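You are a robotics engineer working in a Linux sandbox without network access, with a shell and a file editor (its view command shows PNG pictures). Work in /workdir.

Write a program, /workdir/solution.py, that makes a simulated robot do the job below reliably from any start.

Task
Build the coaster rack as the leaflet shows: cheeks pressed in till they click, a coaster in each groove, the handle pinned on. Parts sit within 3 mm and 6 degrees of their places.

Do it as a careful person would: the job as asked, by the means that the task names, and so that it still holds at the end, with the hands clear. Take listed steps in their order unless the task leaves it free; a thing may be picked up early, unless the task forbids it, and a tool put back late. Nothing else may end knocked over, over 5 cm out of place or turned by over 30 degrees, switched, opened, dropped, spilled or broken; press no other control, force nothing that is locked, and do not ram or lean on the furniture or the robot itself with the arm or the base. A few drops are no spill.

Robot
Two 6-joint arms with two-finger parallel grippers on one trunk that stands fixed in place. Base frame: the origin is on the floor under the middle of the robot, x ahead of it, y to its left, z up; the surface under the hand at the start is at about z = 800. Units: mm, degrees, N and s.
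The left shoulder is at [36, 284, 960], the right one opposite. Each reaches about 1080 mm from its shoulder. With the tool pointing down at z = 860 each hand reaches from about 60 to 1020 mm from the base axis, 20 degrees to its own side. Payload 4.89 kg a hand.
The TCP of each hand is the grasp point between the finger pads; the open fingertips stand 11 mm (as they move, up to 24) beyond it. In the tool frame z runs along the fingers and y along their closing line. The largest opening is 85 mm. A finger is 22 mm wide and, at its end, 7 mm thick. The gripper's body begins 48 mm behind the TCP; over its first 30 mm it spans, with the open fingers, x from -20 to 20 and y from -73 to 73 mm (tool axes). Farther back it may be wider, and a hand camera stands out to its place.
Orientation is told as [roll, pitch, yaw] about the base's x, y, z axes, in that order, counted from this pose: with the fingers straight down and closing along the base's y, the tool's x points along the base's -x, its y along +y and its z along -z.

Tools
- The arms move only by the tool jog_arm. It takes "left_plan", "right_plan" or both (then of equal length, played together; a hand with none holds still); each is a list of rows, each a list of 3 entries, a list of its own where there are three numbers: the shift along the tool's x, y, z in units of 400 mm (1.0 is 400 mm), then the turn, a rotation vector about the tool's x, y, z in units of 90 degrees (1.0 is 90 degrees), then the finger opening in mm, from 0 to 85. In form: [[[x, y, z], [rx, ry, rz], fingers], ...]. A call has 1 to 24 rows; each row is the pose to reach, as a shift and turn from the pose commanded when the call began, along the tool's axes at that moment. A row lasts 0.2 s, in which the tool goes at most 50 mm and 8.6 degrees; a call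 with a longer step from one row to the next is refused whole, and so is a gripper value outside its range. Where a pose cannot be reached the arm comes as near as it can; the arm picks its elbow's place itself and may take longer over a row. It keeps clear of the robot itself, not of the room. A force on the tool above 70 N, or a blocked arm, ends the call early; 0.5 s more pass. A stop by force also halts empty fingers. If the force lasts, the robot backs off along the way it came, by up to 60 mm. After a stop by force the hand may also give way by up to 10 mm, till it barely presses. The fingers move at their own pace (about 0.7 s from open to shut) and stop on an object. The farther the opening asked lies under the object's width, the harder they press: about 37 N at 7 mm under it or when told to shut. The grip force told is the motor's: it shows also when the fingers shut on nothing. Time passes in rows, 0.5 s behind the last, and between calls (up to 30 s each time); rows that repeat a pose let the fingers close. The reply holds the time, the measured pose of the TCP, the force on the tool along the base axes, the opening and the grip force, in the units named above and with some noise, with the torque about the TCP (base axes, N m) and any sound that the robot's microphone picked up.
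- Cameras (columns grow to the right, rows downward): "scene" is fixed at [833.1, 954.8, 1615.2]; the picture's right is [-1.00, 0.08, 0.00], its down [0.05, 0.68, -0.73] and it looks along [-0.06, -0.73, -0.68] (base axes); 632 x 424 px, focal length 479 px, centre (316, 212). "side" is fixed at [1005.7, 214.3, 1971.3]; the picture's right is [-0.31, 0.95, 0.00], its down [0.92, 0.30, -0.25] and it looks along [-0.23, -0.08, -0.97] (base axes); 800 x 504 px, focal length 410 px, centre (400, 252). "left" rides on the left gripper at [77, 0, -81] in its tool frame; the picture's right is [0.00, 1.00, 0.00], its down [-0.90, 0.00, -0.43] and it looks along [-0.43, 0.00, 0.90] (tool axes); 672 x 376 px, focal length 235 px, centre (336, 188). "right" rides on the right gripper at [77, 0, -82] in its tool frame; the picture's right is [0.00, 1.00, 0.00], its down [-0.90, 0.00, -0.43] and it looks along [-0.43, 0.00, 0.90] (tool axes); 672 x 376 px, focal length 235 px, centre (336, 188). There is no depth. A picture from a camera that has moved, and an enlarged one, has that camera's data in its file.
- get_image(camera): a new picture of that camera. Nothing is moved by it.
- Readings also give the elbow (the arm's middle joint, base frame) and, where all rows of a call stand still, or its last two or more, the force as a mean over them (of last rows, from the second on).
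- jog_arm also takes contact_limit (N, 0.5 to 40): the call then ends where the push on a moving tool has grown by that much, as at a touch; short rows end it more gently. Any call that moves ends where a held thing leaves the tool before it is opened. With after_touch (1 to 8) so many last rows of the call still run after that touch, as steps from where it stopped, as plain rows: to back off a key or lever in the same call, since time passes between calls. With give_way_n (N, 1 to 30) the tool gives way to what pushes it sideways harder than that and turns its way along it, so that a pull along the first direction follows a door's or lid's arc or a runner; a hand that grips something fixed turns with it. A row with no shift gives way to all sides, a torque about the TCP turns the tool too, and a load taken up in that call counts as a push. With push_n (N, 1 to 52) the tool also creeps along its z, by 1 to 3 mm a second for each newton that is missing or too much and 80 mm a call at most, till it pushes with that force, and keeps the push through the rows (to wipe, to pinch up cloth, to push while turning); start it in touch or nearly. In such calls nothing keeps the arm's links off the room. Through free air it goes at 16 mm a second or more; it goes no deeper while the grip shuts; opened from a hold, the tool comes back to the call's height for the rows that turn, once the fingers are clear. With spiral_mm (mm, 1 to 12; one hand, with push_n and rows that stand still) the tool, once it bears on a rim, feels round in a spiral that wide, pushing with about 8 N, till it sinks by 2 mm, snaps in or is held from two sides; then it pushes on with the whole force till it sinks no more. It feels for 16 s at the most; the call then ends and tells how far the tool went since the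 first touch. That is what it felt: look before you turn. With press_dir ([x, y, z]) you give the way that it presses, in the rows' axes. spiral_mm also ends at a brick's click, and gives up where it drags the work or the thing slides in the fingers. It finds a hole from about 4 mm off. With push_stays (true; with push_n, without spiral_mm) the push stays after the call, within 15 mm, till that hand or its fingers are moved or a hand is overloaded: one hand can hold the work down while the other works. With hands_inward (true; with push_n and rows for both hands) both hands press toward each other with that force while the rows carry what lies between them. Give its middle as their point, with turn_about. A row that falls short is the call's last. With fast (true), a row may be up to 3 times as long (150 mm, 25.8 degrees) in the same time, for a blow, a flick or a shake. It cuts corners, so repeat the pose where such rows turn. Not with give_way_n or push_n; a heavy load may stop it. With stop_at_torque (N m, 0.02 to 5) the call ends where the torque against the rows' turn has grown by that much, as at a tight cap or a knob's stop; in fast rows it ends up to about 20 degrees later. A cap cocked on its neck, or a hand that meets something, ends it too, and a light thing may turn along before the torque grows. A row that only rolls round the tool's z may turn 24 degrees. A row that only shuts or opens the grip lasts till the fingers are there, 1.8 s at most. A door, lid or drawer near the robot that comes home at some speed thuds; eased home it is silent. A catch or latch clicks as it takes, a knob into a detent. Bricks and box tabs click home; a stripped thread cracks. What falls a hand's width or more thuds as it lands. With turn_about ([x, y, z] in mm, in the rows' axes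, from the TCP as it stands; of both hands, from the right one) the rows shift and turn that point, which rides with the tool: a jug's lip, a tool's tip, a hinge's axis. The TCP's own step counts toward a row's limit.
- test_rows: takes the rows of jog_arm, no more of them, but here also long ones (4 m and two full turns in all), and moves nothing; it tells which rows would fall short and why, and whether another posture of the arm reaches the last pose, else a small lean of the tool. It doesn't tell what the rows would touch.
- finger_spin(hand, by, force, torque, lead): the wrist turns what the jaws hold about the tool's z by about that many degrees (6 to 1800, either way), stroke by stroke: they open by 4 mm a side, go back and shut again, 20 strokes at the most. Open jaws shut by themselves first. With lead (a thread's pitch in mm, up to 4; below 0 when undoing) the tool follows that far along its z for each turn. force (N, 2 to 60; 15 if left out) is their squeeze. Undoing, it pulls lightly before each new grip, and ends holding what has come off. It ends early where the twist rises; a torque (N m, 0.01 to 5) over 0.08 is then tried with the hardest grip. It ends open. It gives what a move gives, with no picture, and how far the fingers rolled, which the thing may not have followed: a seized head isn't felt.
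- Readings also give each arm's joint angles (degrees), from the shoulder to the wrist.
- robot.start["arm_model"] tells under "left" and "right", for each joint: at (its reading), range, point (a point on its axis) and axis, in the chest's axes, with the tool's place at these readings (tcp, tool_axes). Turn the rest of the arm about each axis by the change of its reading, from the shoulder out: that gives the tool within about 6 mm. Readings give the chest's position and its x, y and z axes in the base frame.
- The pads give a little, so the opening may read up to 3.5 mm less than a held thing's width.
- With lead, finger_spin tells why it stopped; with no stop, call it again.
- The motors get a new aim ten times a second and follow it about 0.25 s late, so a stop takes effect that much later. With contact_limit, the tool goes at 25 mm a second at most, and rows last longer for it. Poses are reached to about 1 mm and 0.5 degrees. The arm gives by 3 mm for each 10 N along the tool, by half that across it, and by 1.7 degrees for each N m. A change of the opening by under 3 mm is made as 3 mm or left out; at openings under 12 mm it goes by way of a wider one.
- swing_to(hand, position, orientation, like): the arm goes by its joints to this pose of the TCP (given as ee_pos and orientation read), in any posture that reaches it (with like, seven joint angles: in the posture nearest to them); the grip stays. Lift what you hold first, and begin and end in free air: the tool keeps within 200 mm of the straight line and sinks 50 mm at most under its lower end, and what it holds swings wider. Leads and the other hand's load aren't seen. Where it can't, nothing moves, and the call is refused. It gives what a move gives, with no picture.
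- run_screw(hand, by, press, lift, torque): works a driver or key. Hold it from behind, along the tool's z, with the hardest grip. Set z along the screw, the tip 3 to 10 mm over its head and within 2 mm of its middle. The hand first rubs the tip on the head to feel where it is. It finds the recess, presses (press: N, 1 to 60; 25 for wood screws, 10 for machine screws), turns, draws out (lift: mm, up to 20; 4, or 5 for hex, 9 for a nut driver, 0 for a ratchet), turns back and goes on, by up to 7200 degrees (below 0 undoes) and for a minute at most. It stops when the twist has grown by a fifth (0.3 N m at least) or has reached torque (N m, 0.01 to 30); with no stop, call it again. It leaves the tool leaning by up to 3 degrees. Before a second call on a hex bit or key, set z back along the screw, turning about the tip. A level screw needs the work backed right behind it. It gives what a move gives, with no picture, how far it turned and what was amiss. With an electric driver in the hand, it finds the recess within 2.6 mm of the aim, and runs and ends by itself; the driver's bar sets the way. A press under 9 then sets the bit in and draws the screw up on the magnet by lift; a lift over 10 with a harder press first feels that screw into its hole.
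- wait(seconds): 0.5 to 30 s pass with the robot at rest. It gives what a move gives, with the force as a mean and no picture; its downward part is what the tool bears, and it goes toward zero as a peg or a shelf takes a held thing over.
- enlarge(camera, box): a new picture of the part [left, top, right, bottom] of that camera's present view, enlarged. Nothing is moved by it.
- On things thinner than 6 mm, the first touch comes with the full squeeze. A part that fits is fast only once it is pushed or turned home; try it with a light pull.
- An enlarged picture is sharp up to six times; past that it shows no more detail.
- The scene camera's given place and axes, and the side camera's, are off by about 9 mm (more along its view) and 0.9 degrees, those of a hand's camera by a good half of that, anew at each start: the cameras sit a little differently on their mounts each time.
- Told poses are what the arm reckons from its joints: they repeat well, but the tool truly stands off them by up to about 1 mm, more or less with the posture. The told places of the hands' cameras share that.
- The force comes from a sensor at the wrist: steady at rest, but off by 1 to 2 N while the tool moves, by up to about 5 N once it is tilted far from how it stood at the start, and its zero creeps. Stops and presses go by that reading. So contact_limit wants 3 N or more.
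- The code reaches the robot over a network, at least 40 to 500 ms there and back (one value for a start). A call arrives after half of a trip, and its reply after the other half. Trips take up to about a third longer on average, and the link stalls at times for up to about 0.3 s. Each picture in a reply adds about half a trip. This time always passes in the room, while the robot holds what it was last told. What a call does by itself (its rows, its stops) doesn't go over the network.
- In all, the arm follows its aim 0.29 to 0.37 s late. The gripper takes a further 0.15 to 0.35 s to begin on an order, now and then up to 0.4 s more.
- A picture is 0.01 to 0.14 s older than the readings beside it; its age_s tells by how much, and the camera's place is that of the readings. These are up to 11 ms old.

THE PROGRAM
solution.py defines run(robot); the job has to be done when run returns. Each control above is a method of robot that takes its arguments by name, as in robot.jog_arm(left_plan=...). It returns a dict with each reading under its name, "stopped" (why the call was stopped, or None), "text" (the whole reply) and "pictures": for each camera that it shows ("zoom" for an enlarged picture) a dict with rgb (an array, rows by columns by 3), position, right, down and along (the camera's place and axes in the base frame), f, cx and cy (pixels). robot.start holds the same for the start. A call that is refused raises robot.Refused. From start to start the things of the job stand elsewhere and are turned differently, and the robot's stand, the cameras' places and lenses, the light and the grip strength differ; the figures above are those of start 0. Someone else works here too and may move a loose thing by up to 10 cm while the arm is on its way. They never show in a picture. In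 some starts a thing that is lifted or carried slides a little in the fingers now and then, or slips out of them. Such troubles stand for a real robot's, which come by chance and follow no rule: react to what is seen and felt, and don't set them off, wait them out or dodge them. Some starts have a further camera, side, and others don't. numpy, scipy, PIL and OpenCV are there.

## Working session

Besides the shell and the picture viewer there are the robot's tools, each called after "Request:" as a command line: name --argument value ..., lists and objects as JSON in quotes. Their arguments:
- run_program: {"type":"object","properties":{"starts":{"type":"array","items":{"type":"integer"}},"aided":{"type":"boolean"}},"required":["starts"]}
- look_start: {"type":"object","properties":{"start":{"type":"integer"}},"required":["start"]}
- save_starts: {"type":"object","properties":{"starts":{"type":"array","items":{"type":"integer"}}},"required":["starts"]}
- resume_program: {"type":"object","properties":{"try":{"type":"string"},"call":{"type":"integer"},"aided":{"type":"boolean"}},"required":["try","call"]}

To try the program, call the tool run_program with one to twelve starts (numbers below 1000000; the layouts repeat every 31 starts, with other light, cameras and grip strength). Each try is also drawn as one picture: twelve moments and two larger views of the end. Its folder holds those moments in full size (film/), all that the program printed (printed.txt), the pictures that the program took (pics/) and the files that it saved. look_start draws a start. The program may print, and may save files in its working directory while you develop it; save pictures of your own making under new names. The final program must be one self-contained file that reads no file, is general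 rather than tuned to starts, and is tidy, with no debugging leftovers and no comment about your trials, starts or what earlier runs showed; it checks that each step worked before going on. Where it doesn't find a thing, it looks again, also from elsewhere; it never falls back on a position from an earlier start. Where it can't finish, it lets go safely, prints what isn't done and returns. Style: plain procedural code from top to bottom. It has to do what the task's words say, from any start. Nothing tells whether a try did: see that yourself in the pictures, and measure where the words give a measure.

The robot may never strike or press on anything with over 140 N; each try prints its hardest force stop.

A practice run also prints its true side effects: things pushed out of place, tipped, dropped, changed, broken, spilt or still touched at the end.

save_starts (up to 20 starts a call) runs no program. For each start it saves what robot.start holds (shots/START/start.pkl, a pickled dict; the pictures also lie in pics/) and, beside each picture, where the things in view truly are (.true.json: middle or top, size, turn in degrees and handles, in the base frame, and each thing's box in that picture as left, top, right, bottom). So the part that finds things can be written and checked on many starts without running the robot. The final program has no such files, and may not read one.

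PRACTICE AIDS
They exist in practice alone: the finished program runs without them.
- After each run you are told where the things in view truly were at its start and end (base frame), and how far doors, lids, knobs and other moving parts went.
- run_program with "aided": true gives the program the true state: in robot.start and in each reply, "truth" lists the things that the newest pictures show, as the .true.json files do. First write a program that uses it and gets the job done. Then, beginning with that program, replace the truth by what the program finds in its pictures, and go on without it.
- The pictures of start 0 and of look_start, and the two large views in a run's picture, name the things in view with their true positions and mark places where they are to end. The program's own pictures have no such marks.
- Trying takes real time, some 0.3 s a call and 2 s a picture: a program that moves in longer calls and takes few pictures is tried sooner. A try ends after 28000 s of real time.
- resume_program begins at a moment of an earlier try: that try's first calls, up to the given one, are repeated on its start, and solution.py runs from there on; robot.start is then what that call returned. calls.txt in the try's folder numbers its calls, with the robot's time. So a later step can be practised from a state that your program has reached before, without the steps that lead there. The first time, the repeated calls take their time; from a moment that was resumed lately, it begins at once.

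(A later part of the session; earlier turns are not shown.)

View /workdir/start0/pics/000_scene.png

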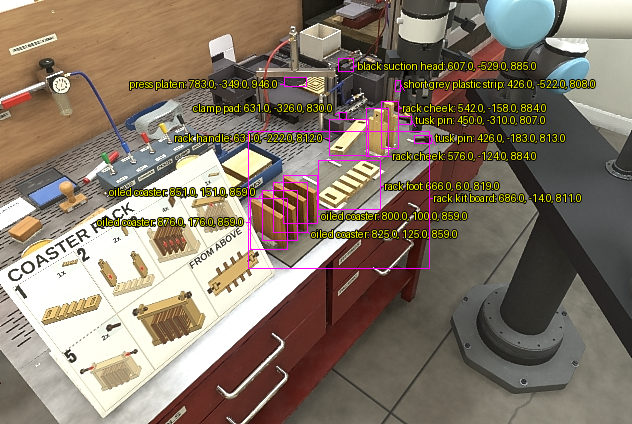

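```bash
cd /workdir; python -c "
import pickle,json
s=pickle.load(open('shots/0/start.pkl','rb'))
print(s.keys())
print(json.dumps(s['arm_model']['left']))
print(json.dumps(s['arm_model']['right']))
for i in range(31):
    s=pickle.load(open(f'shots/{i}/start.pkl','rb'))
    print(i,s['left_ee_pos'],s['left_orientation'],s['left_joint angles'],s['right_ee_pos'],s['right_orientation'],s['chest position'],list(s['pictures']))
"; cat runs/011_start0/calls.txt | tail -30
```

```text
dict_keys(['stopped', 'text', 't', 'left_ee_pos', 'left_orientation', 'left_wrist_force', 'left_wrist_torque', 'left_gripper_width', 'left_grip_force', 'left_joint angles', 'left_elbow', 'right_ee_pos', 'right_orientation', 'right_wrist_force', 'right_wrist_torque', 'right_gripper_width', 'right_grip_force', 'right_joint angles', 'right_elbow', 'chest position', 'chest axes', 'pictures', 'arm_model'])
{"at": [9.88, 9.34, 0.0, 81.07, 90.43, 90.01, 9.89], "range": [[-170.0, 170.0], [-95.0, 112.0], [0.0, 0.0], [2.0, 164.0], [-66.0, 273.0], [-170.0, 170.0], [-175.0, 175.0]], "point": [[60.0, 420.0, 0.0], [36.3, 284.0, 0.0], [36.3, 284.0, 0.0], [126.8, 401.3, 419.4], [513.0, 334.0, 416.6], [491.2, 208.9, 416.6], [589.7, 191.7, 316.6]], "axis": [[0.0, 0.0, -1.0], [0.1717, 0.9852, 0.0], [0.0, 0.0, 0.0], [0.1717, 0.9852, 0.0], [-0.1717, -0.9852, 0.0], [0.9852, -0.1717, 0.0004], [-0.0004, -0.0001, 1.0]], "slides": [false, false, false, false, false, false, false], "tcp": [589.8, 191.7, 174.6], "tool_axes": [[-1.0, 0.0, -0.0004], [0.0, 1.0, 0.0001], [0.0004, 0.0001, -1.0]]}
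{"at": [16.28, -5.83, 0.0, 109.1, 103.27, 89.99, 16.23], "range": [[-170.0, 170.0], [-95.0, 112.0], [0.0, 0.0], [2.0, 164.0], [-66.0, 273.0], [-170.0, 170.0], [-175.0, 175.0]], "point": [[60.0, -420.0, 0.0], [21.3, -287.5, 0.0], [21.3, -287.5, 0.0], [16.6, -425.4, 422.8], [382.8, -318.4, 332.9], [347.2, -196.5, 332.9], [443.2, -168.4, 232.9]], "axis": [[0.0, 0.0, 1.0], [-0.2804, 0.9599, 0.0], [0.0, 0.0, 0.0], [-0.2804, 0.9599, 0.0], [0.2804, -0.9599, 0.0], [-0.9599, -0.2804, -0.0001], [0.0001, 0.0002, -1.0]], "slides": [false, false, false, false, false, false, false], "tcp": [443.2, -168.4, 90.8], "tool_axes": [[-1.0, -0.001, -0.0001], [-0.001, 1.0, 0.0002], [0.0001, 0.0002, -1.0]]}
0 [589.8, 191.6, 1134.6] [0.0, 0.0, 0.0] [9.9, 9.3, 0.0, 81.1, 90.4, 90.0, 9.9] [443.0, -168.4, 1050.8] [0.0, 0.0, 0.1] [0.1, -0.0, 960.1] ['scene', 'right', 'left', 'side']
1 [606.6, 275.4, 1101.5] [0.0, 0.0, 0.0] [1.1, 8.0, 0.0, 87.4, 95.4, 90.0, 1.1] [448.0, -156.1, 1158.1] [0.0, -0.1, 0.0] [0.1, 0.0, 960.0] ['scene', 'right', 'left', 'side']
2 [542.9, 140.0, 1128.2] [-0.1, 0.0, 0.0] [16.2, 6.8, 0.0, 84.9, 91.7, 89.9, 16.2] [478.6, -292.1, 1150.8] [0.0, 0.2, 0.0] [-0.1, 0.1, 959.9] ['scene', 'right', 'left', 'side']
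3 [385.3, 491.3, 1137.0] [0.3, 0.1, 0.1] [-35.9, -25.8, 0.0, 110.5, 84.7, 90.3, -35.8] [388.1, 12.6, 1158.7] [0.1, -0.1, -0.1] [-0.1, 0.1, 960.0] ['scene', 'right', 'left', 'side']
4 [541.0, 299.1, 1138.3] [0.0, 0.0, 0.0] [-1.6, -2.0, 0.0, 92.6, 90.6, 90.0, -1.6] [462.8, -104.1, 1070.1] [0.0, 0.0, 0.0] [0.0, -0.0, 959.9] ['scene', 'right', 'left', 'side']
5 [350.3, 894.5, 1068.5] [0.0, 0.0, 0.0] [-72.5, 7.4, 0.0, 93.1, 100.4, 90.0, -72.5] [468.4, 70.4, 1087.5] [-0.1, 0.1, 0.1] [0.0, -0.2, 959.9] ['scene', 'right', 'left', 'side']
6 [537.2, 160.7, 1105.4] [0.0, 0.0, 0.0] [14.2, 4.9, 0.0, 90.4, 95.3, 90.0, 14.2] [418.2, -223.8, 1086.4] [0.1, 0.0, 0.0] [0.0, 0.0, 960.1] ['scene', 'right', 'left', 'side']
7 [614.3, 219.1, 1106.3] [0.0, 0.0, 0.0] [6.8, 11.3, 0.0, 82.9, 94.2, 90.0, 6.8] [477.3, -294.2, 1145.4] [0.0, 0.0, 0.0] [-0.1, -0.1, 959.8] ['scene', 'right', 'left', 'side']
8 [350.4, 896.4, 1109.1] [0.0, 0.0, 0.0] [-72.6, 6.9, 0.0, 87.7, 94.5, 90.0, -72.6] [473.4, 24.2, 1085.7] [0.0, 0.0, 0.0] [-0.0, -0.1, 960.1] ['scene', 'right', 'left', 'side']
9 [618.1, 226.5, 1084.2] [0.0, 0.0, 0.1] [6.0, 11.8, 0.0, 85.5, 97.3, 90.0, 6.1] [430.3, -198.4, 1053.2] [0.2, 0.1, 0.2] [-0.0, 0.1, 960.0] ['scene', 'right', 'left', 'side']
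10 [368.3, 422.7, 1098.0] [0.0, 0.0, 0.0] [-26.2, -30.2, 0.0, 118.4, 88.1, 90.0, -26.2] [473.8, 21.0, 1126.8] [0.1, -0.1, 0.0] [-0.1, 0.2, 959.9] ['scene', 'right', 'left', 'side']
11 [425.9, 503.8, 1056.9] [0.0, -0.1, 0.0] [-33.9, -18.7, 0.0, 118.1, 99.4, 90.0, -33.9] [470.4, 62.5, 1051.4] [0.0, 0.0, -0.1] [-0.1, 0.2, 959.9] ['scene', 'right', 'left', 'side']
12 [655.1, 269.5, 1050.5] [0.0, 0.0, 0.0] [1.6, 15.6, 0.0, 85.7, 101.3, 90.0, 1.6] [431.6, -196.5, 1058.1] [0.0, 0.0, 0.0] [-0.0, -0.1, 959.9] ['scene', 'right', 'left', 'side']
13 [541.4, 300.4, 1132.6] [0.0, -0.1, 0.0] [-1.7, -2.0, 0.0, 93.5, 91.6, 90.0, -1.7] [453.6, -138.4, 1110.9] [0.0, -0.1, 0.0] [-0.1, -0.1, 959.9] ['scene', 'right', 'left', 'side']
14 [531.5, 177.7, 1146.4] [0.0, 0.0, 0.0] [12.5, 2.8, 0.0, 86.6, 89.4, 90.0, 12.5] [495.5, -262.1, 1078.9] [0.0, 0.0, 0.0] [-0.0, -0.2, 960.0] ['scene', 'right', 'left', 'side']
15 [624.8, 246.7, 1127.3] [0.0, 0.0, 0.0] [3.9, 11.3, 0.0, 79.8, 91.1, 90.0, 4.0] [416.8, -224.8, 1069.0] [0.1, 0.1, 0.0] [0.0, 0.1, 960.0] ['scene', 'right', 'left', 'side']
16 [507.8, 238.7, 1130.8] [-0.1, 0.0, 0.0] [5.9, -3.8, 0.0, 95.4, 91.7, 89.9, 5.9] [508.4, -236.2, 1083.7] [0.0, 0.0, 0.0] [-0.0, 0.1, 959.8] ['scene', 'right', 'left', 'side']
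17 [701.0, 346.0, 1051.5] [0.0, 0.0, 0.0] [-5.4, 19.9, 0.0, 79.7, 99.7, 90.0, -5.4] [521.6, -205.2, 1072.1] [0.0, 0.0, 0.0] [-0.1, -0.2, 960.0] ['scene', 'right', 'left', 'side']
18 [371.0, 419.9, 1108.2] [0.0, -0.1, 0.0] [-25.6, -29.8, 0.0, 116.7, 86.9, 90.0, -25.6] [385.4, 46.9, 1098.1] [0.0, 0.0, 0.0] [0.1, 0.1, 960.2] ['scene', 'right', 'left', 'side']
19 [526.7, 193.0, 1147.9] [0.0, 0.1, 0.0] [11.0, 1.4, 0.0, 87.9, 89.1, 90.0, 11.0] [425.0, -210.6, 1145.2] [0.1, 0.0, -0.3] [0.0, 0.1, 960.0] ['scene', 'right', 'left', 'side']
20 [387.6, 450.3, 1108.6] [0.0, 0.0, 0.0] [-29.3, -26.8, 0.0, 115.2, 88.4, 90.0, -29.3] [466.7, 82.8, 1059.0] [0.0, 0.0, 0.0] [-0.1, 0.0, 960.0] ['scene', 'right', 'left', 'side']
21 [366.7, 556.2, 1116.1] [0.1, 0.0, 0.0] [-47.5, -25.7, 0.0, 113.5, 87.9, 90.0, -47.4] [382.0, 70.7, 1133.6] [0.0, -0.1, -0.1] [0.1, 0.1, 960.0] ['scene', 'right', 'left', 'side']
22 [537.8, 285.2, 1151.8] [0.1, 0.0, 0.0] [0.1, -1.8, 0.0, 90.5, 88.6, 90.1, 0.1] [521.7, -206.0, 1130.1] [0.1, 0.0, 0.1] [-0.1, -0.1, 960.3] ['scene', 'right', 'left', 'side']
23 [501.0, 251.0, 1115.2] [0.0, 0.0, 0.0] [4.5, -5.2, 0.0, 99.0, 93.8, 90.0, 4.5] [458.3, -121.5, 1051.9] [0.0, 0.0, 0.0] [-0.1, 0.1, 960.0] ['scene', 'right', 'left', 'side']
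24 [208.2, 913.3, 1068.7] [0.0, 0.0, 0.0] [-88.4, 1.7, 0.0, 99.3, 100.9, 90.0, -88.4] [383.2, 62.4, 1133.5] [0.0, 0.0, 0.0] [-0.0, -0.0, 959.9] ['scene', 'right', 'left', 'side']
25 [631.1, 332.8, 1066.2] [0.0, 0.0, 0.0] [-4.7, 10.3, 0.0, 89.9, 100.2, 90.0, -4.7] [429.9, -200.7, 1112.0] [0.2, 0.0, 0.0] [-0.0, -0.0, 959.9] ['scene', 'right', 'left', 'side']
26 [596.3, 202.5, 1092.7] [-0.1, 0.0, 0.2] [8.6, 9.9, 0.0, 86.5, 96.5, 89.9, 8.8] [455.1, -133.6, 1133.5] [0.1, -0.1, 0.0] [-0.1, -0.0, 960.0] ['scene', 'right', 'left', 'side']
27 [551.0, 232.6, 1097.7] [0.0, 0.0, 0.1] [6.1, 2.5, 0.0, 94.1, 96.6, 90.0, 6.2] [441.6, -173.8, 1141.5] [0.0, -0.1, 0.0] [-0.0, 0.1, 960.0] ['scene', 'right', 'left', 'side']
28 [594.0, 205.1, 1095.0] [0.0, 0.0, 0.1] [8.5, 9.5, 0.0, 86.7, 96.2, 90.0, 8.6] [416.4, -227.5, 1062.1] [0.1, 0.0, 0.0] [0.1, -0.2, 960.2] ['scene', 'right', 'left', 'side']
29 [522.3, 204.1, 1115.4] [0.0, 0.0, 0.0] [9.8, 0.2, 0.0, 93.9, 94.1, 90.0, 9.8] [437.6, -182.6, 1097.0] [0.0, 0.0, 0.0] [-0.1, 0.2, 960.1] ['scene', 'right', 'left', 'side']
30 [442.8, 486.3, 1060.2] [-0.1, 0.1, 0.0] [-30.1, -16.6, 0.0, 116.1, 99.3, 90.0, -30.1] [474.4, 11.4, 1148.8] [0.1, 0.5, -0.2] [-0.0, -0.0, 959.9] ['scene', 'right', 'left', 'side']
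122 239.5 s jog_arm
123 239.9 s enlarge
124 243.4 s jog_arm
125 247.1 s jog_arm
126 250.7 s jog_arm
127 252.5 s jog_arm
128 253.0 s enlarge
129 253.8 s enlarge
130 255.7 s jog_arm
131 257.4 s jog_arm
132 259.1 s jog_arm
133 260.8 s jog_arm
134 262.5 s jog_arm
135 264.2 s jog_arm
136 265.8 s jog_arm
137 267.5 s jog_arm
138 269.1 s jog_arm
139 270.9 s jog_arm
140 272.5 s jog_arm
141 274.2 s jog_arm
142 276.0 s jog_arm
143 277.7 s jog_arm
144 279.3 s jog_arm
145 279.8 s enlarge
146 280.4 s enlarge
147 282.2 s jog_arm
148 284.3 s jog_arm
149 286.7 s jog_arm
150 287.2 s enlarge
151 287.8 s enlarge
```

```bash
cd /workdir; cat tools/mont.py; cat tools/summ.py; python tools/summ.py | head -150
```

```text
import sys
from PIL import Image, ImageDraw
out=sys.argv[1]; cols=int(sys.argv[2]); sc=float(sys.argv[3]); fs=sys.argv[4:]
ims=[Image.open(f).convert('RGB') for f in fs]
ims=[i.resize((int(i.width*sc),int(i.height*sc)),Image.LANCZOS) for i in ims]
w=max(i.width for i in ims);h=max(i.height for i in ims)
rows=(len(ims)+cols-1)//cols
M=Image.new('RGB',(w*cols,h*rows))
for k,i in enumerate(ims):
    M.paste(i,((k%cols)*w,(k//cols)*h))
    ImageDraw.Draw(M).text(((k%cols)*w+3,(k//cols)*h+3),'/'.join(fs[k].split('/')[-3:]),fill=(255,0,255))
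M.save(out)
import pickle, json, glob, numpy as np
for i in range(31):
    s=pickle.load(open(f'shots/{i}/start.pkl','rb'))
    th=[]
    for f in glob.glob(f'shots/{i}/pics/*.true.json'):
        for t in json.load(open(f))['things']:
            t=dict(t); t.pop('box',None)
            if t not in th: th.append(t)
    print('==',i,len(s['pictures']),'L',s['left_ee_pos'],'R',s['right_ee_pos'],s['chest position'])
    b=[t for t in th if t['name']=='rack kit board']
    if not b:
        for t in th: print('    ',t)
        continue
    b=b[0]
    c=np.array(b['centre']);a=np.radians(b['yaw'])
    R=np.array([[np.cos(a),-np.sin(a),0],[np.sin(a),np.cos(a),0],[0,0,1]])
    print('   board',b['centre'],b['size'],b['yaw'],b['foot_top_z'])
    out=[]
    for t in th:
        if any(k in t['name'] for k in ['rack','oiled coaster','tusk']) and 'size' in t and t is not b:
            l=R.T@(np.array(t['centre'])-c); l[2]=t['centre'][2]-b['foot_top_z'][0]
            out.append(f"{t['name'].split()[-1]} {np.round(l).astype(int).tolist()} {round((t['yaw']-b['yaw']+180)%360-180)}/{t['tilt']}")
    print('    ','; '.join(out))
== 0 4 L [589.8, 191.6, 1134.6] R [443.0, -168.4, 1050.8] [0.1, -0.0, 960.1]
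   board [686.0, -14.0, 811.0] [600.0, 184.0, 23.0] -135.0 [800.0, 823.0]
     coaster [-269, 0, 59] 0/0; coaster [-233, 0, 59] 0/0; coaster [-197, 0, 59] 0/0; coaster [-161, 0, 59] 0/0; pin [303, -64, 13] -31/11; pin [376, 42, 7] -84/7; handle [186, 108, 12] -169/9; cheek [156, 0, 84] 0/0; cheek [204, 0, 84] 0/0; foot [0, -28, 19] 0/0
== 1 4 L [606.6, 275.4, 1101.5] R [448.0, -156.1, 1158.1] [0.1, 0.0, 960.0]
   board [757.0, 57.0, 811.0] [600.0, 184.0, 23.0] -135.0 [800.0, 823.0]
     coaster [-269, 0, 59] 0/0; coaster [-233, -1, 59] 0/0; coaster [-197, 0, 59] 0/0; coaster [-161, -1, 59] 0/0; pin [189, 71, 16] 127/7; pin [347, 18, 7] -92/7; handle [1, 64, 22] 0/0; cheek [157, 0, 84] 0/0; cheek [205, 0, 84] 0/0; foot [0, -28, 19] 0/0
== 2 4 L [542.9, 140.0, 1128.2] R [478.6, -292.1, 1150.8] [-0.1, 0.1, 959.9]
   board [686.0, -85.0, 811.0] [600.0, 184.0, 23.0] -135.0 [800.0, 823.0]
     coaster [-269, -1, 59] 0/0; coaster [-233, 0, 59] 0/0; coaster [-197, -1, 59] 0/0; coaster [-161, 0, 59] 0/0; pin [311, -92, 12] 147/21; pin [271, 59, 17] 24/0; handle [11, -101, 13] -3/15; cheek [156, 0, 84] 0/0; cheek [204, 0, 84] 0/0; foot [0, -28, 19] 0/0
== 3 4 L [385.3, 491.3, 1137.0] R [388.1, 12.6, 1158.7] [-0.1, 0.1, 960.0]
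   board [395.0, 425.0, 811.0] [600.0, 184.0, 23.0] -90.0 [800.0, 823.0]
     coaster [-269, 0, 59] 0/0; coaster [-233, 0, 59] 0/0; coaster [-197, 0, 59] 0/0; coaster [-161, 0, 59] 0/0; pin [197, 83, 15] -76/10; pin [281, 106, 7] 170/90; handle [-203, 111, 12] 6/10; cheek [156, 0, 84] 0/0; cheek [204, 0, 84] 0/0; foot [0, -28, 19] 0/0
== 4 4 L [541.0, 299.1, 1138.3] R [462.8, -104.1, 1070.1] [0.0, -0.0, 959.9]
   board [757.0, 57.0, 811.0] [600.0, 184.0, 23.0] -135.0 [800.0, 823.0]
     coaster [-269, 0, 59] 0/0; coaster [-232, 0, 59] 0/0; coaster [-197, 0, 59] 0/0; coaster [-160, 0, 59] 0/0; pin [268, -125, 7] 28/90; pin [269, 105, 11] 124/8; handle [6, 83, 22] -19/0; cheek [157, 0, 84] 0/0; cheek [205, 0, 84] 0/0; foot [1, -28, 19] 0/0
== 5 4 L [350.3, 894.5, 1068.5] R [468.4, 70.4, 1087.5] [0.0, -0.2, 959.9]
     {'name': 'oiled coaster', 'centre': [445.0, 794.0, 859.0], 'size': [12.0, 95.0, 95.0], 'yaw': -90.0, 'tilt': 0, 'foot_top_z': [812.0, 907.0]}
     {'name': 'oiled coaster', 'centre': [445.0, 758.0, 859.0], 'size': [12.0, 95.0, 95.0], 'yaw': -90.0, 'tilt': 0, 'foot_top_z': [812.0, 907.0]}
     {'name': 'oiled coaster', 'centre': [445.0, 722.0, 859.0], 'size': [12.0, 95.0, 95.0], 'yaw': -90.0, 'tilt': 0, 'foot_top_z': [812.0, 907.0]}
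     {'name': 'oiled coaster', 'centre': [445.0, 686.0, 859.0], 'size': [12.0, 95.0, 95.0], 'yaw': -90.0, 'tilt': 0, 'foot_top_z': [812.0, 907.0]}
     {'name': 'tusk pin', 'centre': [380.0, 293.0, 816.0], 'size': [51.0, 16.0, 16.0], 'yaw': -139.0, 'tilt': 7, 'foot_top_z': [805.0, 826.0]}
     {'name': 'tusk pin', 'centre': [451.0, 181.0, 807.0], 'size': [51.0, 16.0, 16.0], 'yaw': 156.0, 'tilt': 7, 'foot_top_z': [796.0, 817.0]}
     {'name': 'rack handle', 'centre': [509.0, 525.0, 822.0], 'size': [190.0, 44.0, 12.0], 'yaw': -90.0, 'tilt': 0, 'foot_top_z': [816.0, 828.0]}
     {'name': 'rack cheek', 'centre': [445.0, 369.0, 884.0], 'size': [12.0, 56.0, 144.0], 'yaw': -90.0, 'tilt': 0, 'foot_top_z': [812.0, 956.0]}
     {'name': 'rack cheek', 'centre': [445.0, 321.0, 884.0], 'size': [12.0, 56.0, 144.0], 'yaw': -90.0, 'tilt': 0, 'foot_top_z': [812.0, 956.0]}
     {'name': 'coaster rack leaflet', 'centre': [479.0, 1078.0, 933.0], 'size': [420.0, 193.0, 265.0], 'yaw': -91.0, 'tilt': 0, 'foot_top_z': [800.0, 1065.0]}
     {'name': 'cork scrap', 'centre': [707.0, 13.0, 879.0], 'size': [19.0, 11.0, 3.0], 'yaw': -90.0, 'tilt': 0, 'foot_top_z': [878.0, 881.0]}
     {'name': 'short grey plastic strip', 'centre': [620.0, -18.0, 808.0], 'size': [86.0, 18.0, 16.0], 'yaw': -90.0, 'tilt': 0, 'foot_top_z': [800.0, 816.0]}
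     {'name': 'cork scrap', 'centre': [727.0, 11.0, 879.0], 'size': [23.0, 25.0, 3.0], 'yaw': -90.0, 'tilt': 0, 'foot_top_z': [878.0, 881.0]}
     {'name': 'black suction head', 'centre': [753.0, 105.0, 885.0], 'size': [62.0, 17.0, 46.0], 'yaw': -90.0, 'tilt': 0, 'foot_top_z': [862.0, 908.0]}
     {'name': 'clear acrylic offcut', 'centre': [544.0, -4.0, 755.0], 'size': [70.0, 60.0, 3.0], 'yaw': -108.0, 'tilt': 0, 'foot_top_z': [754.0, 757.0]}
     {'name': 'grey plastic plate', 'centre': [656.0, -19.0, 807.0], 'size': [87.0, 51.0, 15.0], 'yaw': -90.0, 'tilt': 0, 'foot_top_z': [800.0, 815.0]}
== 6 4 L [537.2, 160.7, 1105.4] R [418.2, -223.8, 1086.4] [0.0, 0.0, 960.1]
   board [721.0, -49.0, 811.0] [600.0, 184.0, 23.0] -135.0 [800.0, 823.0]
     coaster [-269, 0, 59] 0/0; coaster [-233, 1, 59] 0/0; coaster [-197, 1, 59] 0/0; coaster [-161, 0, 59] 0/0; pin [168, 59, 16] 159/7; pin [288, -5, 16] -137/7; handle [0, 65, 22] 0/0; cheek [156, 1, 84] 0/0; cheek [204, 1, 84] 0/0; foot [1, -28, 19] 0/0
== 7 4 L [614.3, 219.1, 1106.3] R [477.3, -294.2, 1145.4] [-0.1, -0.1, 959.8]
   board [686.0, -85.0, 811.0] [600.0, 184.0, 23.0] -135.0 [800.0, 823.0]
     coaster [-269, -1, 59] 0/0; coaster [-233, 0, 59] 0/0; coaster [-197, -1, 59] 0/0; coaster [-161, 0, 59] 0/0; pin [292, -71, 16] -108/7; pin [371, 93, 7] -104/7; handle [6, 83, 22] -159/0; cheek [156, 0, 84] 0/0; cheek [204, 0, 84] 0/0; foot [0, -28, 19] 0/0
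== 8 4 L [350.4, 896.4, 1109.1] R [473.4, 24.2, 1085.7] [-0.0, -0.1, 960.1]
     {'name': 'oiled coaster', 'centre': [445.0, 694.0, 859.0], 'size': [12.0, 95.0, 95.0], 'yaw': -90.0, 'tilt': 0, 'foot_top_z': [812.0, 907.0]}
     {'name': 'oiled coaster', 'centre': [445.0, 658.0, 859.0], 'size': [12.0, 95.0, 95.0], 'yaw': -90.0, 'tilt': 0, 'foot_top_z': [812.0, 907.0]}
     {'name': 'oiled coaster', 'centre': [445.0, 622.0, 859.0], 'size': [12.0, 95.0, 95.0], 'yaw': -90.0, 'tilt': 0, 'foot_top_z': [812.0, 907.0]}
     {'name': 'oiled coaster', 'centre': [445.0, 586.0, 859.0], 'size': [12.0, 95.0, 95.0], 'yaw': -90.0, 'tilt': 0, 'foot_top_z': [812.0, 907.0]}
     {'name': 'tusk pin', 'centre': [526.0, 217.0, 815.0], 'size': [51.0, 16.0, 16.0], 'yaw': -172.0, 'tilt': 10, 'foot_top_z': [803.0, 827.0]}
     {'name': 'tusk pin', 'centre': [544.0, 153.0, 812.0], 'size': [51.0, 16.0, 16.0], 'yaw': 34.0, 'tilt': 10, 'foot_top_z': [800.0, 824.0]}
     {'name': 'rack handle', 'centre': [551.0, 367.0, 816.0], 'size': [190.0, 44.0, 12.0], 'yaw': -105.0, 'tilt': 19, 'foot_top_z': [800.0, 832.0]}
     {'name': 'rack cheek', 'centre': [445.0, 269.0, 884.0], 'size': [12.0, 56.0, 144.0], 'yaw': -90.0, 'tilt': 0, 'foot_top_z': [812.0, 956.0]}
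     {'name': 'rack cheek', 'centre': [445.0, 221.0, 884.0], 'size': [12.0, 56.0, 144.0], 'yaw': -90.0, 'tilt': 0, 'foot_top_z': [812.0, 956.0]}
     {'name': 'coaster rack leaflet', 'centre': [424.0, 956.0, 933.0], 'size': [420.0, 193.0, 265.0], 'yaw': -90.0, 'tilt': 0, 'foot_top_z': [800.0, 1065.0]}
     {'name': 'clamp pad', 'centre': [627.0, 166.0, 830.0], 'moves': 'slides', 'axis': [0.0, 1.0, 0.0], 'now': -0.0, 'shut_open': [0.0, 30.0]}
     {'name': 'cork scrap', 'centre': [707.0, -88.0, 879.0], 'size': [19.0, 11.0, 3.0], 'yaw': -90.0, 'tilt': 0, 'foot_top_z': [878.0, 881.0]}
     {'name': 'black suction head', 'centre': [753.0, 5.0, 885.0], 'size': [62.0, 17.0, 46.0], 'yaw': -90.0, 'tilt': 0, 'foot_top_z': [862.0, 908.0]}
     {'name': 'short grey plastic strip', 'centre': [620.0, -118.0, 808.0], 'size': [86.0, 18.0, 16.0], 'yaw': -90.0, 'tilt': 0, 'foot_top_z': [800.0, 816.0]}
     {'name': 'cork scrap', 'centre': [727.0, -89.0, 879.0], 'size': [23.0, 25.0, 3.0], 'yaw': -90.0, 'tilt': 0, 'foot_top_z': [878.0, 881.0]}
     {'name': 'clear acrylic offcut', 'centre': [544.0, -104.0, 755.0], 'size': [70.0, 60.0, 3.0], 'yaw': -108.0, 'tilt': 0, 'foot_top_z': [754.0, 757.0]}
== 9 4 L [618.1, 226.5, 1084.2] R [430.3, -198.4, 1053.2] [-0.0, 0.1, 960.0]
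   board [757.0, -14.0, 811.0] [600.0, 184.0, 23.0] -135.0 [800.0, 823.0]
     coaster [-269, 0, 59] 0/0; coaster [-233, -1, 59] 0/0; coaster [-197, 0, 59] 0/0; coaster [-161, -1, 59] 0/0; pin [76, -105, 7] 10/7; pin [356, 30, 7] -111/7; handle [0, 64, 22] 0/0; cheek [156, -1, 84] 0/0; cheek [204, -1, 84] 0/0; foot [0, -28, 19] 0/0
== 10 4 L [368.3, 422.7, 1098.0] R [473.8, 21.0, 1126.8] [-0.1, 0.2, 959.9]
   board [445.0, 525.0, 811.0] [600.0, 184.0, 23.0] -90.0 [800.0, 823.0]
     coaster [-269, 0, 59] 0/0; coaster [-233, 0, 59] 0/0; coaster [-197, 0, 59] 0/0; coaster [-161, 0, 59] 0/0; pin [237, -55, 16] -102/7; pin [269, 100, 12] -92/21; handle [0, 64, 22] 0/0; cheek [156, 0, 84] 0/0; cheek [204, 0, 84] 0/0; foot [0, -28, 19] 0/0
== 11 4 L [425.9, 503.8, 1056.9] R [470.4, 62.5, 1051.4] [-0.1, 0.2, 959.9]
   board [445.0, 525.0, 811.0] [600.0, 184.0, 23.0] -90.0 [800.0, 823.0]
     coaster [-269, 0, 59] 0/0; coaster [-233, 0, 59] 0/0; coaster [-197, 0, 59] 0/0; coaster [-161, 0, 59] 0/0; pin [151, -70, 16] 87/7; pin [319, 79, 11] -166/18; handle [-45, 60, 22] 176/0; cheek [156, 0, 84] 0/0; cheek [204, 0, 84] 0/0; foot [0, -28, 19] 0/0
== 12 4 L [655.1, 269.5, 1050.5] R [431.6, -196.5, 1058.1] [-0.0, -0.1, 959.9]
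   board [686.0, -14.0, 811.0] [600.0, 184.0, 23.0] -135.0 [800.0, 823.0]
     coaster [-269, 0, 59] 0/0; coaster [-233, 0, 59] 0/0; coaster [-197, 0, 59] 0/0; coaster [-161, 0, 59] 0/0; pin [262, -83, 15] 56/9; pin [354, 53, 7] -149/7; handle [-18, 45, 22] -5/0; cheek [156, 0, 84] 0/0; cheek [204, 0, 84] 0/0; foot [0, -28, 19] 0/0
== 13 4 L [541.4, 300.4, 1132.6] R [453.6, -138.4, 1110.9] [-0.1, -0.1, 959.9]
   board [721.0, 21.0, 811.0] [600.0, 184.0, 23.0] -135.0 [800.0, 823.0]
     coaster [-269, -1, 59] 0/0; coaster [-233, 0, 59] 0/0; coaster [-198, 0, 59] 0/0; coaster [-161, 0, 59] 0/0; pin [57, -91, 15] 27/10; pin [321, 1, 11] -170/17; handle [87, 107, 14] 179/23; cheek [156, 0, 84] 0/0; cheek [204, 0, 84] 0/0; foot [0, -28, 19] 0/0
== 14 4 L [531.5, 177.7, 1146.4] R [495.5, -262.1, 1078.9] [-0.0, -0.2, 960.0]
     {'name': 'oiled coaster', 'centre': [947.0, 176.0, 859.0], 'size': [12.0, 95.0, 95.0], 'yaw': -135.0, 'tilt': 0, 'foot_top_z': [812.0, 907.0]}
     {'name': 'oiled coaster', 'centre': [921.0, 151.0, 859.0], 'size': [12.0, 95.0, 95.0], 'yaw': -135.0, 'tilt': 0, 'foot_top_z': [812.0, 907.0]}
     {'name': 'oiled coaster', 'centre': [896.0, 125.0, 859.0], 'size': [12.0, 95.0, 95.0], 'yaw': -135.0, 'tilt': 0, 'foot_top_z': [812.0, 907.0]}
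     {'name': 'oiled coaster', 'centre': [870.0, 100.0, 859.0], 'size': [12.0, 95.0, 95.0], 'yaw': -135.0, 'tilt': 0, 'foot_top_z': [812.0, 907.0]}
     {'name': 'tusk pin', 'centre': [573.0, -40.0, 811.0], 'size': [51.0, 16.0, 16.0], 'yaw': -66.0, 'tilt': 18, 'foot_top_z': [795.0, 827.0]}
     {'name': 'tusk pin', 'centre': [622.0, -280.0, 815.0], 'size': [51.0, 16.0, 16.0], 'yaw': -157.0, 'tilt': 11, 'foot_top_z': [802.0, 827.0]}
     {'name': 'rack handle', 'centre': [802.0, -59.0, 822.0], 'size': [190.0, 44.0, 12.0], 'yaw': -135.0, 'tilt': 0, 'foot_top_z': [816.0, 828.0]}
     {'name': 'rack cheek', 'centre': [646.0, -124.0, 884.0], 'size': [12.0, 56.0, 144.0], 'yaw': -135.0, 'tilt': 0, 'foot_top_z': [812.0, 956.0]}
     {'name': 'rack cheek', 'centre': [612.0, -158.0, 884.0], 'size': [12.0, 56.0, 144.0], 'yaw': -135.0, 'tilt': 0, 'foot_top_z': [812.0, 956.0]}
     {'name': 'clamp pad', 'centre': [702.0, -326.0, 830.0], 'moves': 'slides', 'axis': [0.71, 0.71, 0.0], 'now': -0.0, 'shut_open': [0.0, 30.0]}
     {'name': 'cork scrap', 'centre': [580.0, -562.0, 879.0], 'size': [19.0, 11.0, 3.0], 'yaw': -135.0, 'tilt': 0, 'foot_top_z': [878.0, 881.0]}
     {'name': 'black suction head', 'centre': [677.0, -529.0, 885.0], 'size': [62.0, 17.0, 46.0], 'yaw': -135.0, 'tilt': 0, 'foot_top_z': [862.0, 908.0]}
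     {'name': 'short grey plastic strip', 'centre': [496.0, -522.0, 808.0], 'size': [86.0, 18.0, 16.0], 'yaw': -135.0, 'tilt': 0, 'foot_top_z': [800.0, 816.0]}
     {'name': 'clear acrylic offcut', 'centre': [453.0, -458.0, 755.0], 'size': [70.0, 60.0, 3.0], 'yaw': -153.0, 'tilt': 0, 'foot_top_z': [754.0, 757.0]}
     {'name': 'cork scrap', 'centre': [593.0, -577.0, 879.0], 'size': [23.0, 25.0, 3.0], 'yaw': -135.0, 'tilt': 0, 'foot_top_z': [878.0, 881.0]}
     {'name': 'press platen', 'centre': [854.0, -349.0, 946.0], 'moves': 'slides', 'axis': [0.0, 0.0, -1.0], 'now': -0.0, 'shut_open': [0.0, 70.0]}
== 15 4 L [624.8, 246.7, 1127.3] R [416.8, -224.8, 1069.0] [0.0, 0.1, 960.0]
     {'name': 'oiled coaster', 'centre': [876.0, 176.0, 859.0], 'size': [12.0, 95.0, 95.0], 'yaw': -135.0, 'tilt': 0, 'foot_top_z': [812.0, 907.0]}
     {'name': 'oiled coaster', 'centre': [851.0, 151.0, 859.0], 'size': [12.0, 95.0, 95.0], 'yaw': -135.0, 'tilt': 0, 'foot_top_z': [812.0, 907.0]}
     {'name': 'oiled coaster', 'centre': [825.0, 125.0, 859.0], 'size': [12.0, 95.0, 95.0], 'yaw': -135.0, 'tilt': 0, 'foot_top_z': [812.0, 907.0]}
     {'name': 'oiled coaster', 'centre': [800.0, 100.0, 859.0], 'size': [12.0, 95.0, 95.0], 'yaw': -135.0, 'tilt': 0, 'foot_top_z': [812.0, 907.0]}
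     {'name': 'tusk pin', 'centre': [422.0, -135.0, 811.0], 'size': [51.0, 16.0, 16.0], 'yaw': -164.0, 'tilt': 90, 'foot_top_z': [800.0, 823.0]}
     {'name': 'tusk pin', 'centre': [573.0, -326.0, 807.0], 'size': [51.0, 16.0, 16.0], 'yaw': 120.0, 'tilt': 7, 'foot_top_z': [796.0, 817.0]}
     {'name': 'rack handle', 'centre': [723.0, -119.0, 816.0], 'size': [190.0, 44.0, 12.0], 'yaw': -135.0, 'tilt': 30, 'foot_top_z': [800.0, 832.0]}
     {'name': 'rack cheek', 'centre': [576.0, -124.0, 884.0], 'size': [12.0, 56.0, 144.0], 'yaw': -135.0, 'tilt': 0, 'foot_top_z': [812.0, 956.0]}
     {'name': 'rack cheek', 'centre': [542.0, -158.0, 884.0], 'size': [12.0, 56.0, 144.0], 'yaw': -135.0, 'tilt': 0, 'foot_top_z': [812.0, 956.0]}
     {'name': 'clamp pad', 'centre': [631.0, -326.0, 830.0], 'moves': 'slides', 'axis': [0.71, 0.71, 0.0], 'now': -0.0, 'shut_open': [0.0, 30.0]}
     {'name': 'clear acrylic offcut', 'centre': [382.0, -458.0, 755.0], 'size': [70.0, 60.0, 3.0], 'yaw': -153.0, 'tilt': 0, 'foot_top_z': [754.0, 757.0]}
     {'name': 'rack foot', 'centre': [666.0, 6.0, 819.0], 'size': [190.0, 56.0, 20.0], 'yaw': -135.0, 'tilt': 0, 'foot_top_z': [809.0, 829.0]}
     {'name': 'short grey plastic strip', 'centre': [426.0, -522.0, 808.0], 'size': [86.0, 18.0, 16.0], 'yaw': -135.0, 'tilt': 0, 'foot_top_z': [800.0, 816.0]}
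     {'name': 'black suction head', 'centre': [607.0, -529.0, 885.0], 'size': [62.0, 17.0, 46.0], 'yaw': -135.0, 'tilt': 0, 'foot_top_z': [862.0, 908.0]}
     {'name': 'press platen', 'centre': [784.0, -349.0, 946.0], 'moves': 'slides', 'axis': [0.0, 0.0, -1.0], 'now': -0.0, 'shut_open': [0.0, 70.0]}
     {'name': 'cork scrap', 'centre': [523.0, -577.0, 879.0], 'size': [23.0, 25.0, 3.0], 'yaw': -135.0, 'tilt': 0, 'foot_top_z': [878.0, 881.0]}
== 16 4 L [507.8, 238.7, 1130.8] R [508.4, -236.2, 1083.7] [-0.0, 0.1, 959.8]
   board [721.0, -49.0, 811.0] [600.0, 184.0, 23.0] -135.0 [800.0, 823.0]
     coaster [-269, 0, 59] 0/0; coaster [-233, 1, 59] 0/0; coaster [-197, 1, 59] 0/0; coaster [-161, 1, 59] 0/0; pin [269, -70, 16] 4/7; pin [359, 18, 7] 51/7; handle [-102, 105, 17] 173/11; cheek [156, 1, 84] 0/0; cheek [204, 1, 84] 0/0; foot [1, -28, 19] 0/0
== 17 4 L [701.0, 346.0, 1051.5] R [521.6, -205.2, 1072.1] [-0.1, -0.2, 960.0]
   board [757.0, -14.0, 811.0] [600.0, 184.0, 23.0] -135.0 [800.0, 823.0]
     coaster [-269, 0, 59] 0/0; coaster [-233, -1, 59] 0/0; coaster [-197, 0, 59] 0/0; coaster [-161, -1, 59] 0/0; pin [223, -75, 16] -104/7; pin [283, -4, 16] 52/7; handle [19, 43, 22] -1/0; cheek [156, -1, 84] 0/0; cheek [204, -1, 84] 0/0; foot [0, -28, 19] 0/0
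== 18 4 L [371.0, 419.9, 1108.2] R [385.4, 46.9, 1098.1] [0.1, 0.1, 960.2]
   board [395.0, 475.0, 811.0] [600.0, 184.0, 23.0] -90.0 [800.0, 823.0]
     coaster [-269, 0, 59] 0/0; coaster [-233, 0, 59] 0/0; coaster [-197, 0, 59] 0/0; coaster [-161, 0, 59] 0/0; pin [214, 70, 16] 127/7; pin [305, 94, 9] 131/126; handle [0, 64, 22] 0/0; cheek [156, 0, 84] 0/0; cheek [204, 0, 84] 0/0; foot [0, -28, 19] 0/0
== 19 4 L [526.7, 193.0, 1147.9] R [425.0, -210.6, 1145.2] [0.0, 0.1, 960.0]
   board [686.0, -14.0, 811.0] [600.0, 184.0, 23.0] -135.0 [800.0, 823.0]
     coaster [-269, 0, 59] 0/0; coaster [-233, 0, 59] 0/0; coaster [-197, 0, 59] 0/0; coaster [-161, 0, 59] 0/0; pin [230, -83, 16] -135/7; pin [350, 76, 7] -141/7; handle [-31, 81, 22] 174/0; cheek [156, 0, 84] 0/0; cheek [204, 0, 84] 0/0; foot [0, -28, 19] 0/0
== 20 4 L [387.6, 450.3, 1108.6] R [466.7, 82.8, 1059.0] [-0.1, 0.0, 960.0]
   board [445.0, 475.0, 811.0] [600.0, 184.0, 23.0] -90.0 [800.0, 823.0]
     coaster [-269, 0, 59] 0/0; coaster [-233, 0, 59] 0/0; coaster [-197, 0, 59] 0/0; coaster [-161, 0, 59] 0/0; pin [198, -110, 7] 1/90; pin [355, 37, 7] 58/7; handle [85, 99, 17] -21/17; cheek [156, 0, 84] 0/0; cheek [204, 0, 84] 0/0; foot [0, -28, 19] 0/0
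== 21 4 L [366.7, 556.2, 1116.1] R [382.0, 70.7, 1133.6] [0.1, 0.1, 960.0]
   board [445.0, 525.0, 811.0] [600.0, 184.0, 23.0] -90.0 [800.0, 823.0]
     coaster [-269, 0, 59] 0/0; coaster [-233, 0, 59] 0/0; coaster [-197, 0, 59] 0/0; coaster [-161, 0, 59] 0/0; pin [147, -111, 11] 129/19; pin [351, 11, 7] 63/7; handle [203, 65, 17] 1/6; cheek [156, 0, 84] 0/0; cheek [204, 0, 84] 0/0; foot [0, -28, 19] 0/0
== 22 4 L [537.8, 285.2, 1151.8] R [521.7, -206.0, 1130.1] [-0.1, -0.1, 960.3]
   board [721.0, -49.0, 811.0] [600.0, 184.0, 23.0] -135.0 [800.0, 823.0]
     coaster [-269, 0, 59] 0/0; coaster [-233, 1, 59] 0/0; coaster [-197, 1, 59] 0/0; coaster [-161, 1, 59] 0/0; pin [-11, -98, 12] -99/10; pin [279, -16, 16] 162/7; handle [-25, 78, 22] -156/0; cheek [156, 1, 84] 0/0; cheek [204, 1, 84] 0/0; foot [1, -28, 19] 0/0
== 23 4 L [501.0, 251.0, 1115.2] R [458.3, -121.5, 1051.9] [-0.1, 0.1, 960.0]
   board [757.0, 57.0, 811.0] [600.0, 184.0, 23.0] -135.0 [800.0, 823.0]
     coaster [-269, 0, 59] 0/0; coaster [-232, 0, 59] 0/0; coaster [-197, 0, 59] 0/0; coaster [-160, 0, 59] 0/0; pin [200, 98, 12] 100/10; pin [363, 10, 7] -89/7; handle [-21, 83, 22] 172/0; cheek [157, 0, 84] 0/0; cheek [205, 0, 84] 0/0; foot [1, -28, 19] 0/0
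== 24 4 L [208.2, 913.3, 1068.7] R [383.2, 62.4, 1133.5] [-0.0, -0.0, 959.9]
     {'name': 'oiled coaster', 'centre': [445.0, 794.0, 859.0], 'size': [12.0, 95.0, 95.0], 'yaw': -90.0, 'tilt': 0, 'foot_top_z': [812.0, 907.0]}
     {'name': 'oiled coaster', 'centre': [445.0, 758.0, 859.0], 'size': [12.0, 95.0, 95.0], 'yaw': -90.0, 'tilt': 0, 'foot_top_z': [812.0, 907.0]}
     {'name': 'oiled coaster', 'centre': [445.0, 722.0, 859.0], 'size': [12.0, 95.0, 95.0], 'yaw': -90.0, 'tilt': 0, 'foot_top_z': [812.0, 907.0]}
     {'name': 'oiled coaster', 'centre': [445.0, 686.0, 859.0], 'size': [12.0, 95.0, 95.0], 'yaw': -90.0, 'tilt': 0, 'foot_top_z': [812.0, 907.0]}
     {'name': 'tusk pin', 'centre': [329.0, 432.0, 807.0], 'size': [51.0, 16.0, 16.0], 'yaw': 91.0, 'tilt': 90, 'foot_top_z': [796.0, 817.0]}
     {'name': 'tusk pin', 'centre': [561.0, 237.0, 807.0], 'size': [51.0, 16.0, 16.0], 'yaw': -123.0, 'tilt': 90, 'foot_top_z': [796.0, 817.0]}
     {'name': 'rack handle', 'centre': [557.0, 387.0, 812.0], 'size': [190.0, 44.0, 12.0], 'yaw': -97.0, 'tilt': 10, 'foot_top_z': [800.0, 823.0]}
     {'name': 'rack cheek', 'centre': [445.0, 369.0, 884.0], 'size': [12.0, 56.0, 144.0], 'yaw': -90.0, 'tilt': 0, 'foot_top_z': [812.0, 956.0]}
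     {'name': 'rack cheek', 'centre': [445.0, 321.0, 884.0], 'size': [12.0, 56.0, 144.0], 'yaw': -90.0, 'tilt': 0, 'foot_top_z': [812.0, 956.0]}
     {'name': 'coaster rack leaflet', 'centre': [441.0, 1054.0, 933.0], 'size': [420.0, 193.0, 265.0], 'yaw': -92.0, 'tilt': 0, 'foot_top_z': [800.0, 1065.0]}
     {'name': 'short grey plastic strip', 'centre': [620.0, -18.0, 808.0], 'size': [86.0, 18.0, 16.0], 'yaw': -90.0, 'tilt': 0, 'foot_top_z': [800.0, 816.0]}
     {'name': 'cork scrap', 'centre': [708.0, 12.0, 879.0], 'size': [19.0, 11.0, 3.0], 'yaw': -90.0, 'tilt': 0, 'foot_top_z': [878.0, 881.0]}
     {'name': 'clear acrylic offcut', 'centre': [544.0, -4.0, 755.0], 'size': [70.0, 60.0, 3.0], 'yaw': -108.0, 'tilt': 0, 'foot_top_z': [754.0, 757.0]}
     {'name': 'long grey plastic bar', 'centre': [620.0, -81.0, 809.0], 'size': [29.0, 114.0, 18.0], 'yaw': -90.0, 'tilt': 0, 'foot_top_z': [800.0, 818.0]}
     {'name': 'cork scrap', 'centre': [728.0, 11.0, 879.0], 'size': [23.0, 25.0, 3.0], 'yaw': -90.0, 'tilt': 0, 'foot_top_z': [878.0, 881.0]}
     {'name': 'grey plastic plate', 'centre': [656.0, -20.0, 807.0], 'size': [87.0, 51.0, 15.0], 'yaw': -90.0, 'tilt': 0, 'foot_top_z': [800.0, 815.0]}
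== 25 4 L [631.1, 332.8, 1066.2] R [429.9, -200.7, 1112.0] [-0.0, -0.0, 959.9]
   board [686.0, -14.0, 811.0] [600.0, 184.0, 23.0] -135.0 [800.0, 823.0]
     coaster [-269, 0, 59] 0/0; coaster [-233, 0, 59] 0/0; coaster [-197, 0, 59] 0/0; coaster [-161, 0, 59] 0/0; pin [98, -107, 7] 4/7; pin [350, 28, 7] -89/7; handle [-59, 86, 22] 178/4; cheek [156, 0, 84] 0/0; cheek [204, 0, 84] 0/0; foot [0, -28, 19] 0/0
== 26 4 L [596.3, 202.5, 1092.7] R [455.1, -133.6, 1133.5] [-0.1, -0.0, 960.0]
   board [721.0, 21.0, 811.0] [600.0, 184.0, 23.0] -135.0 [800.0, 823.0]
```

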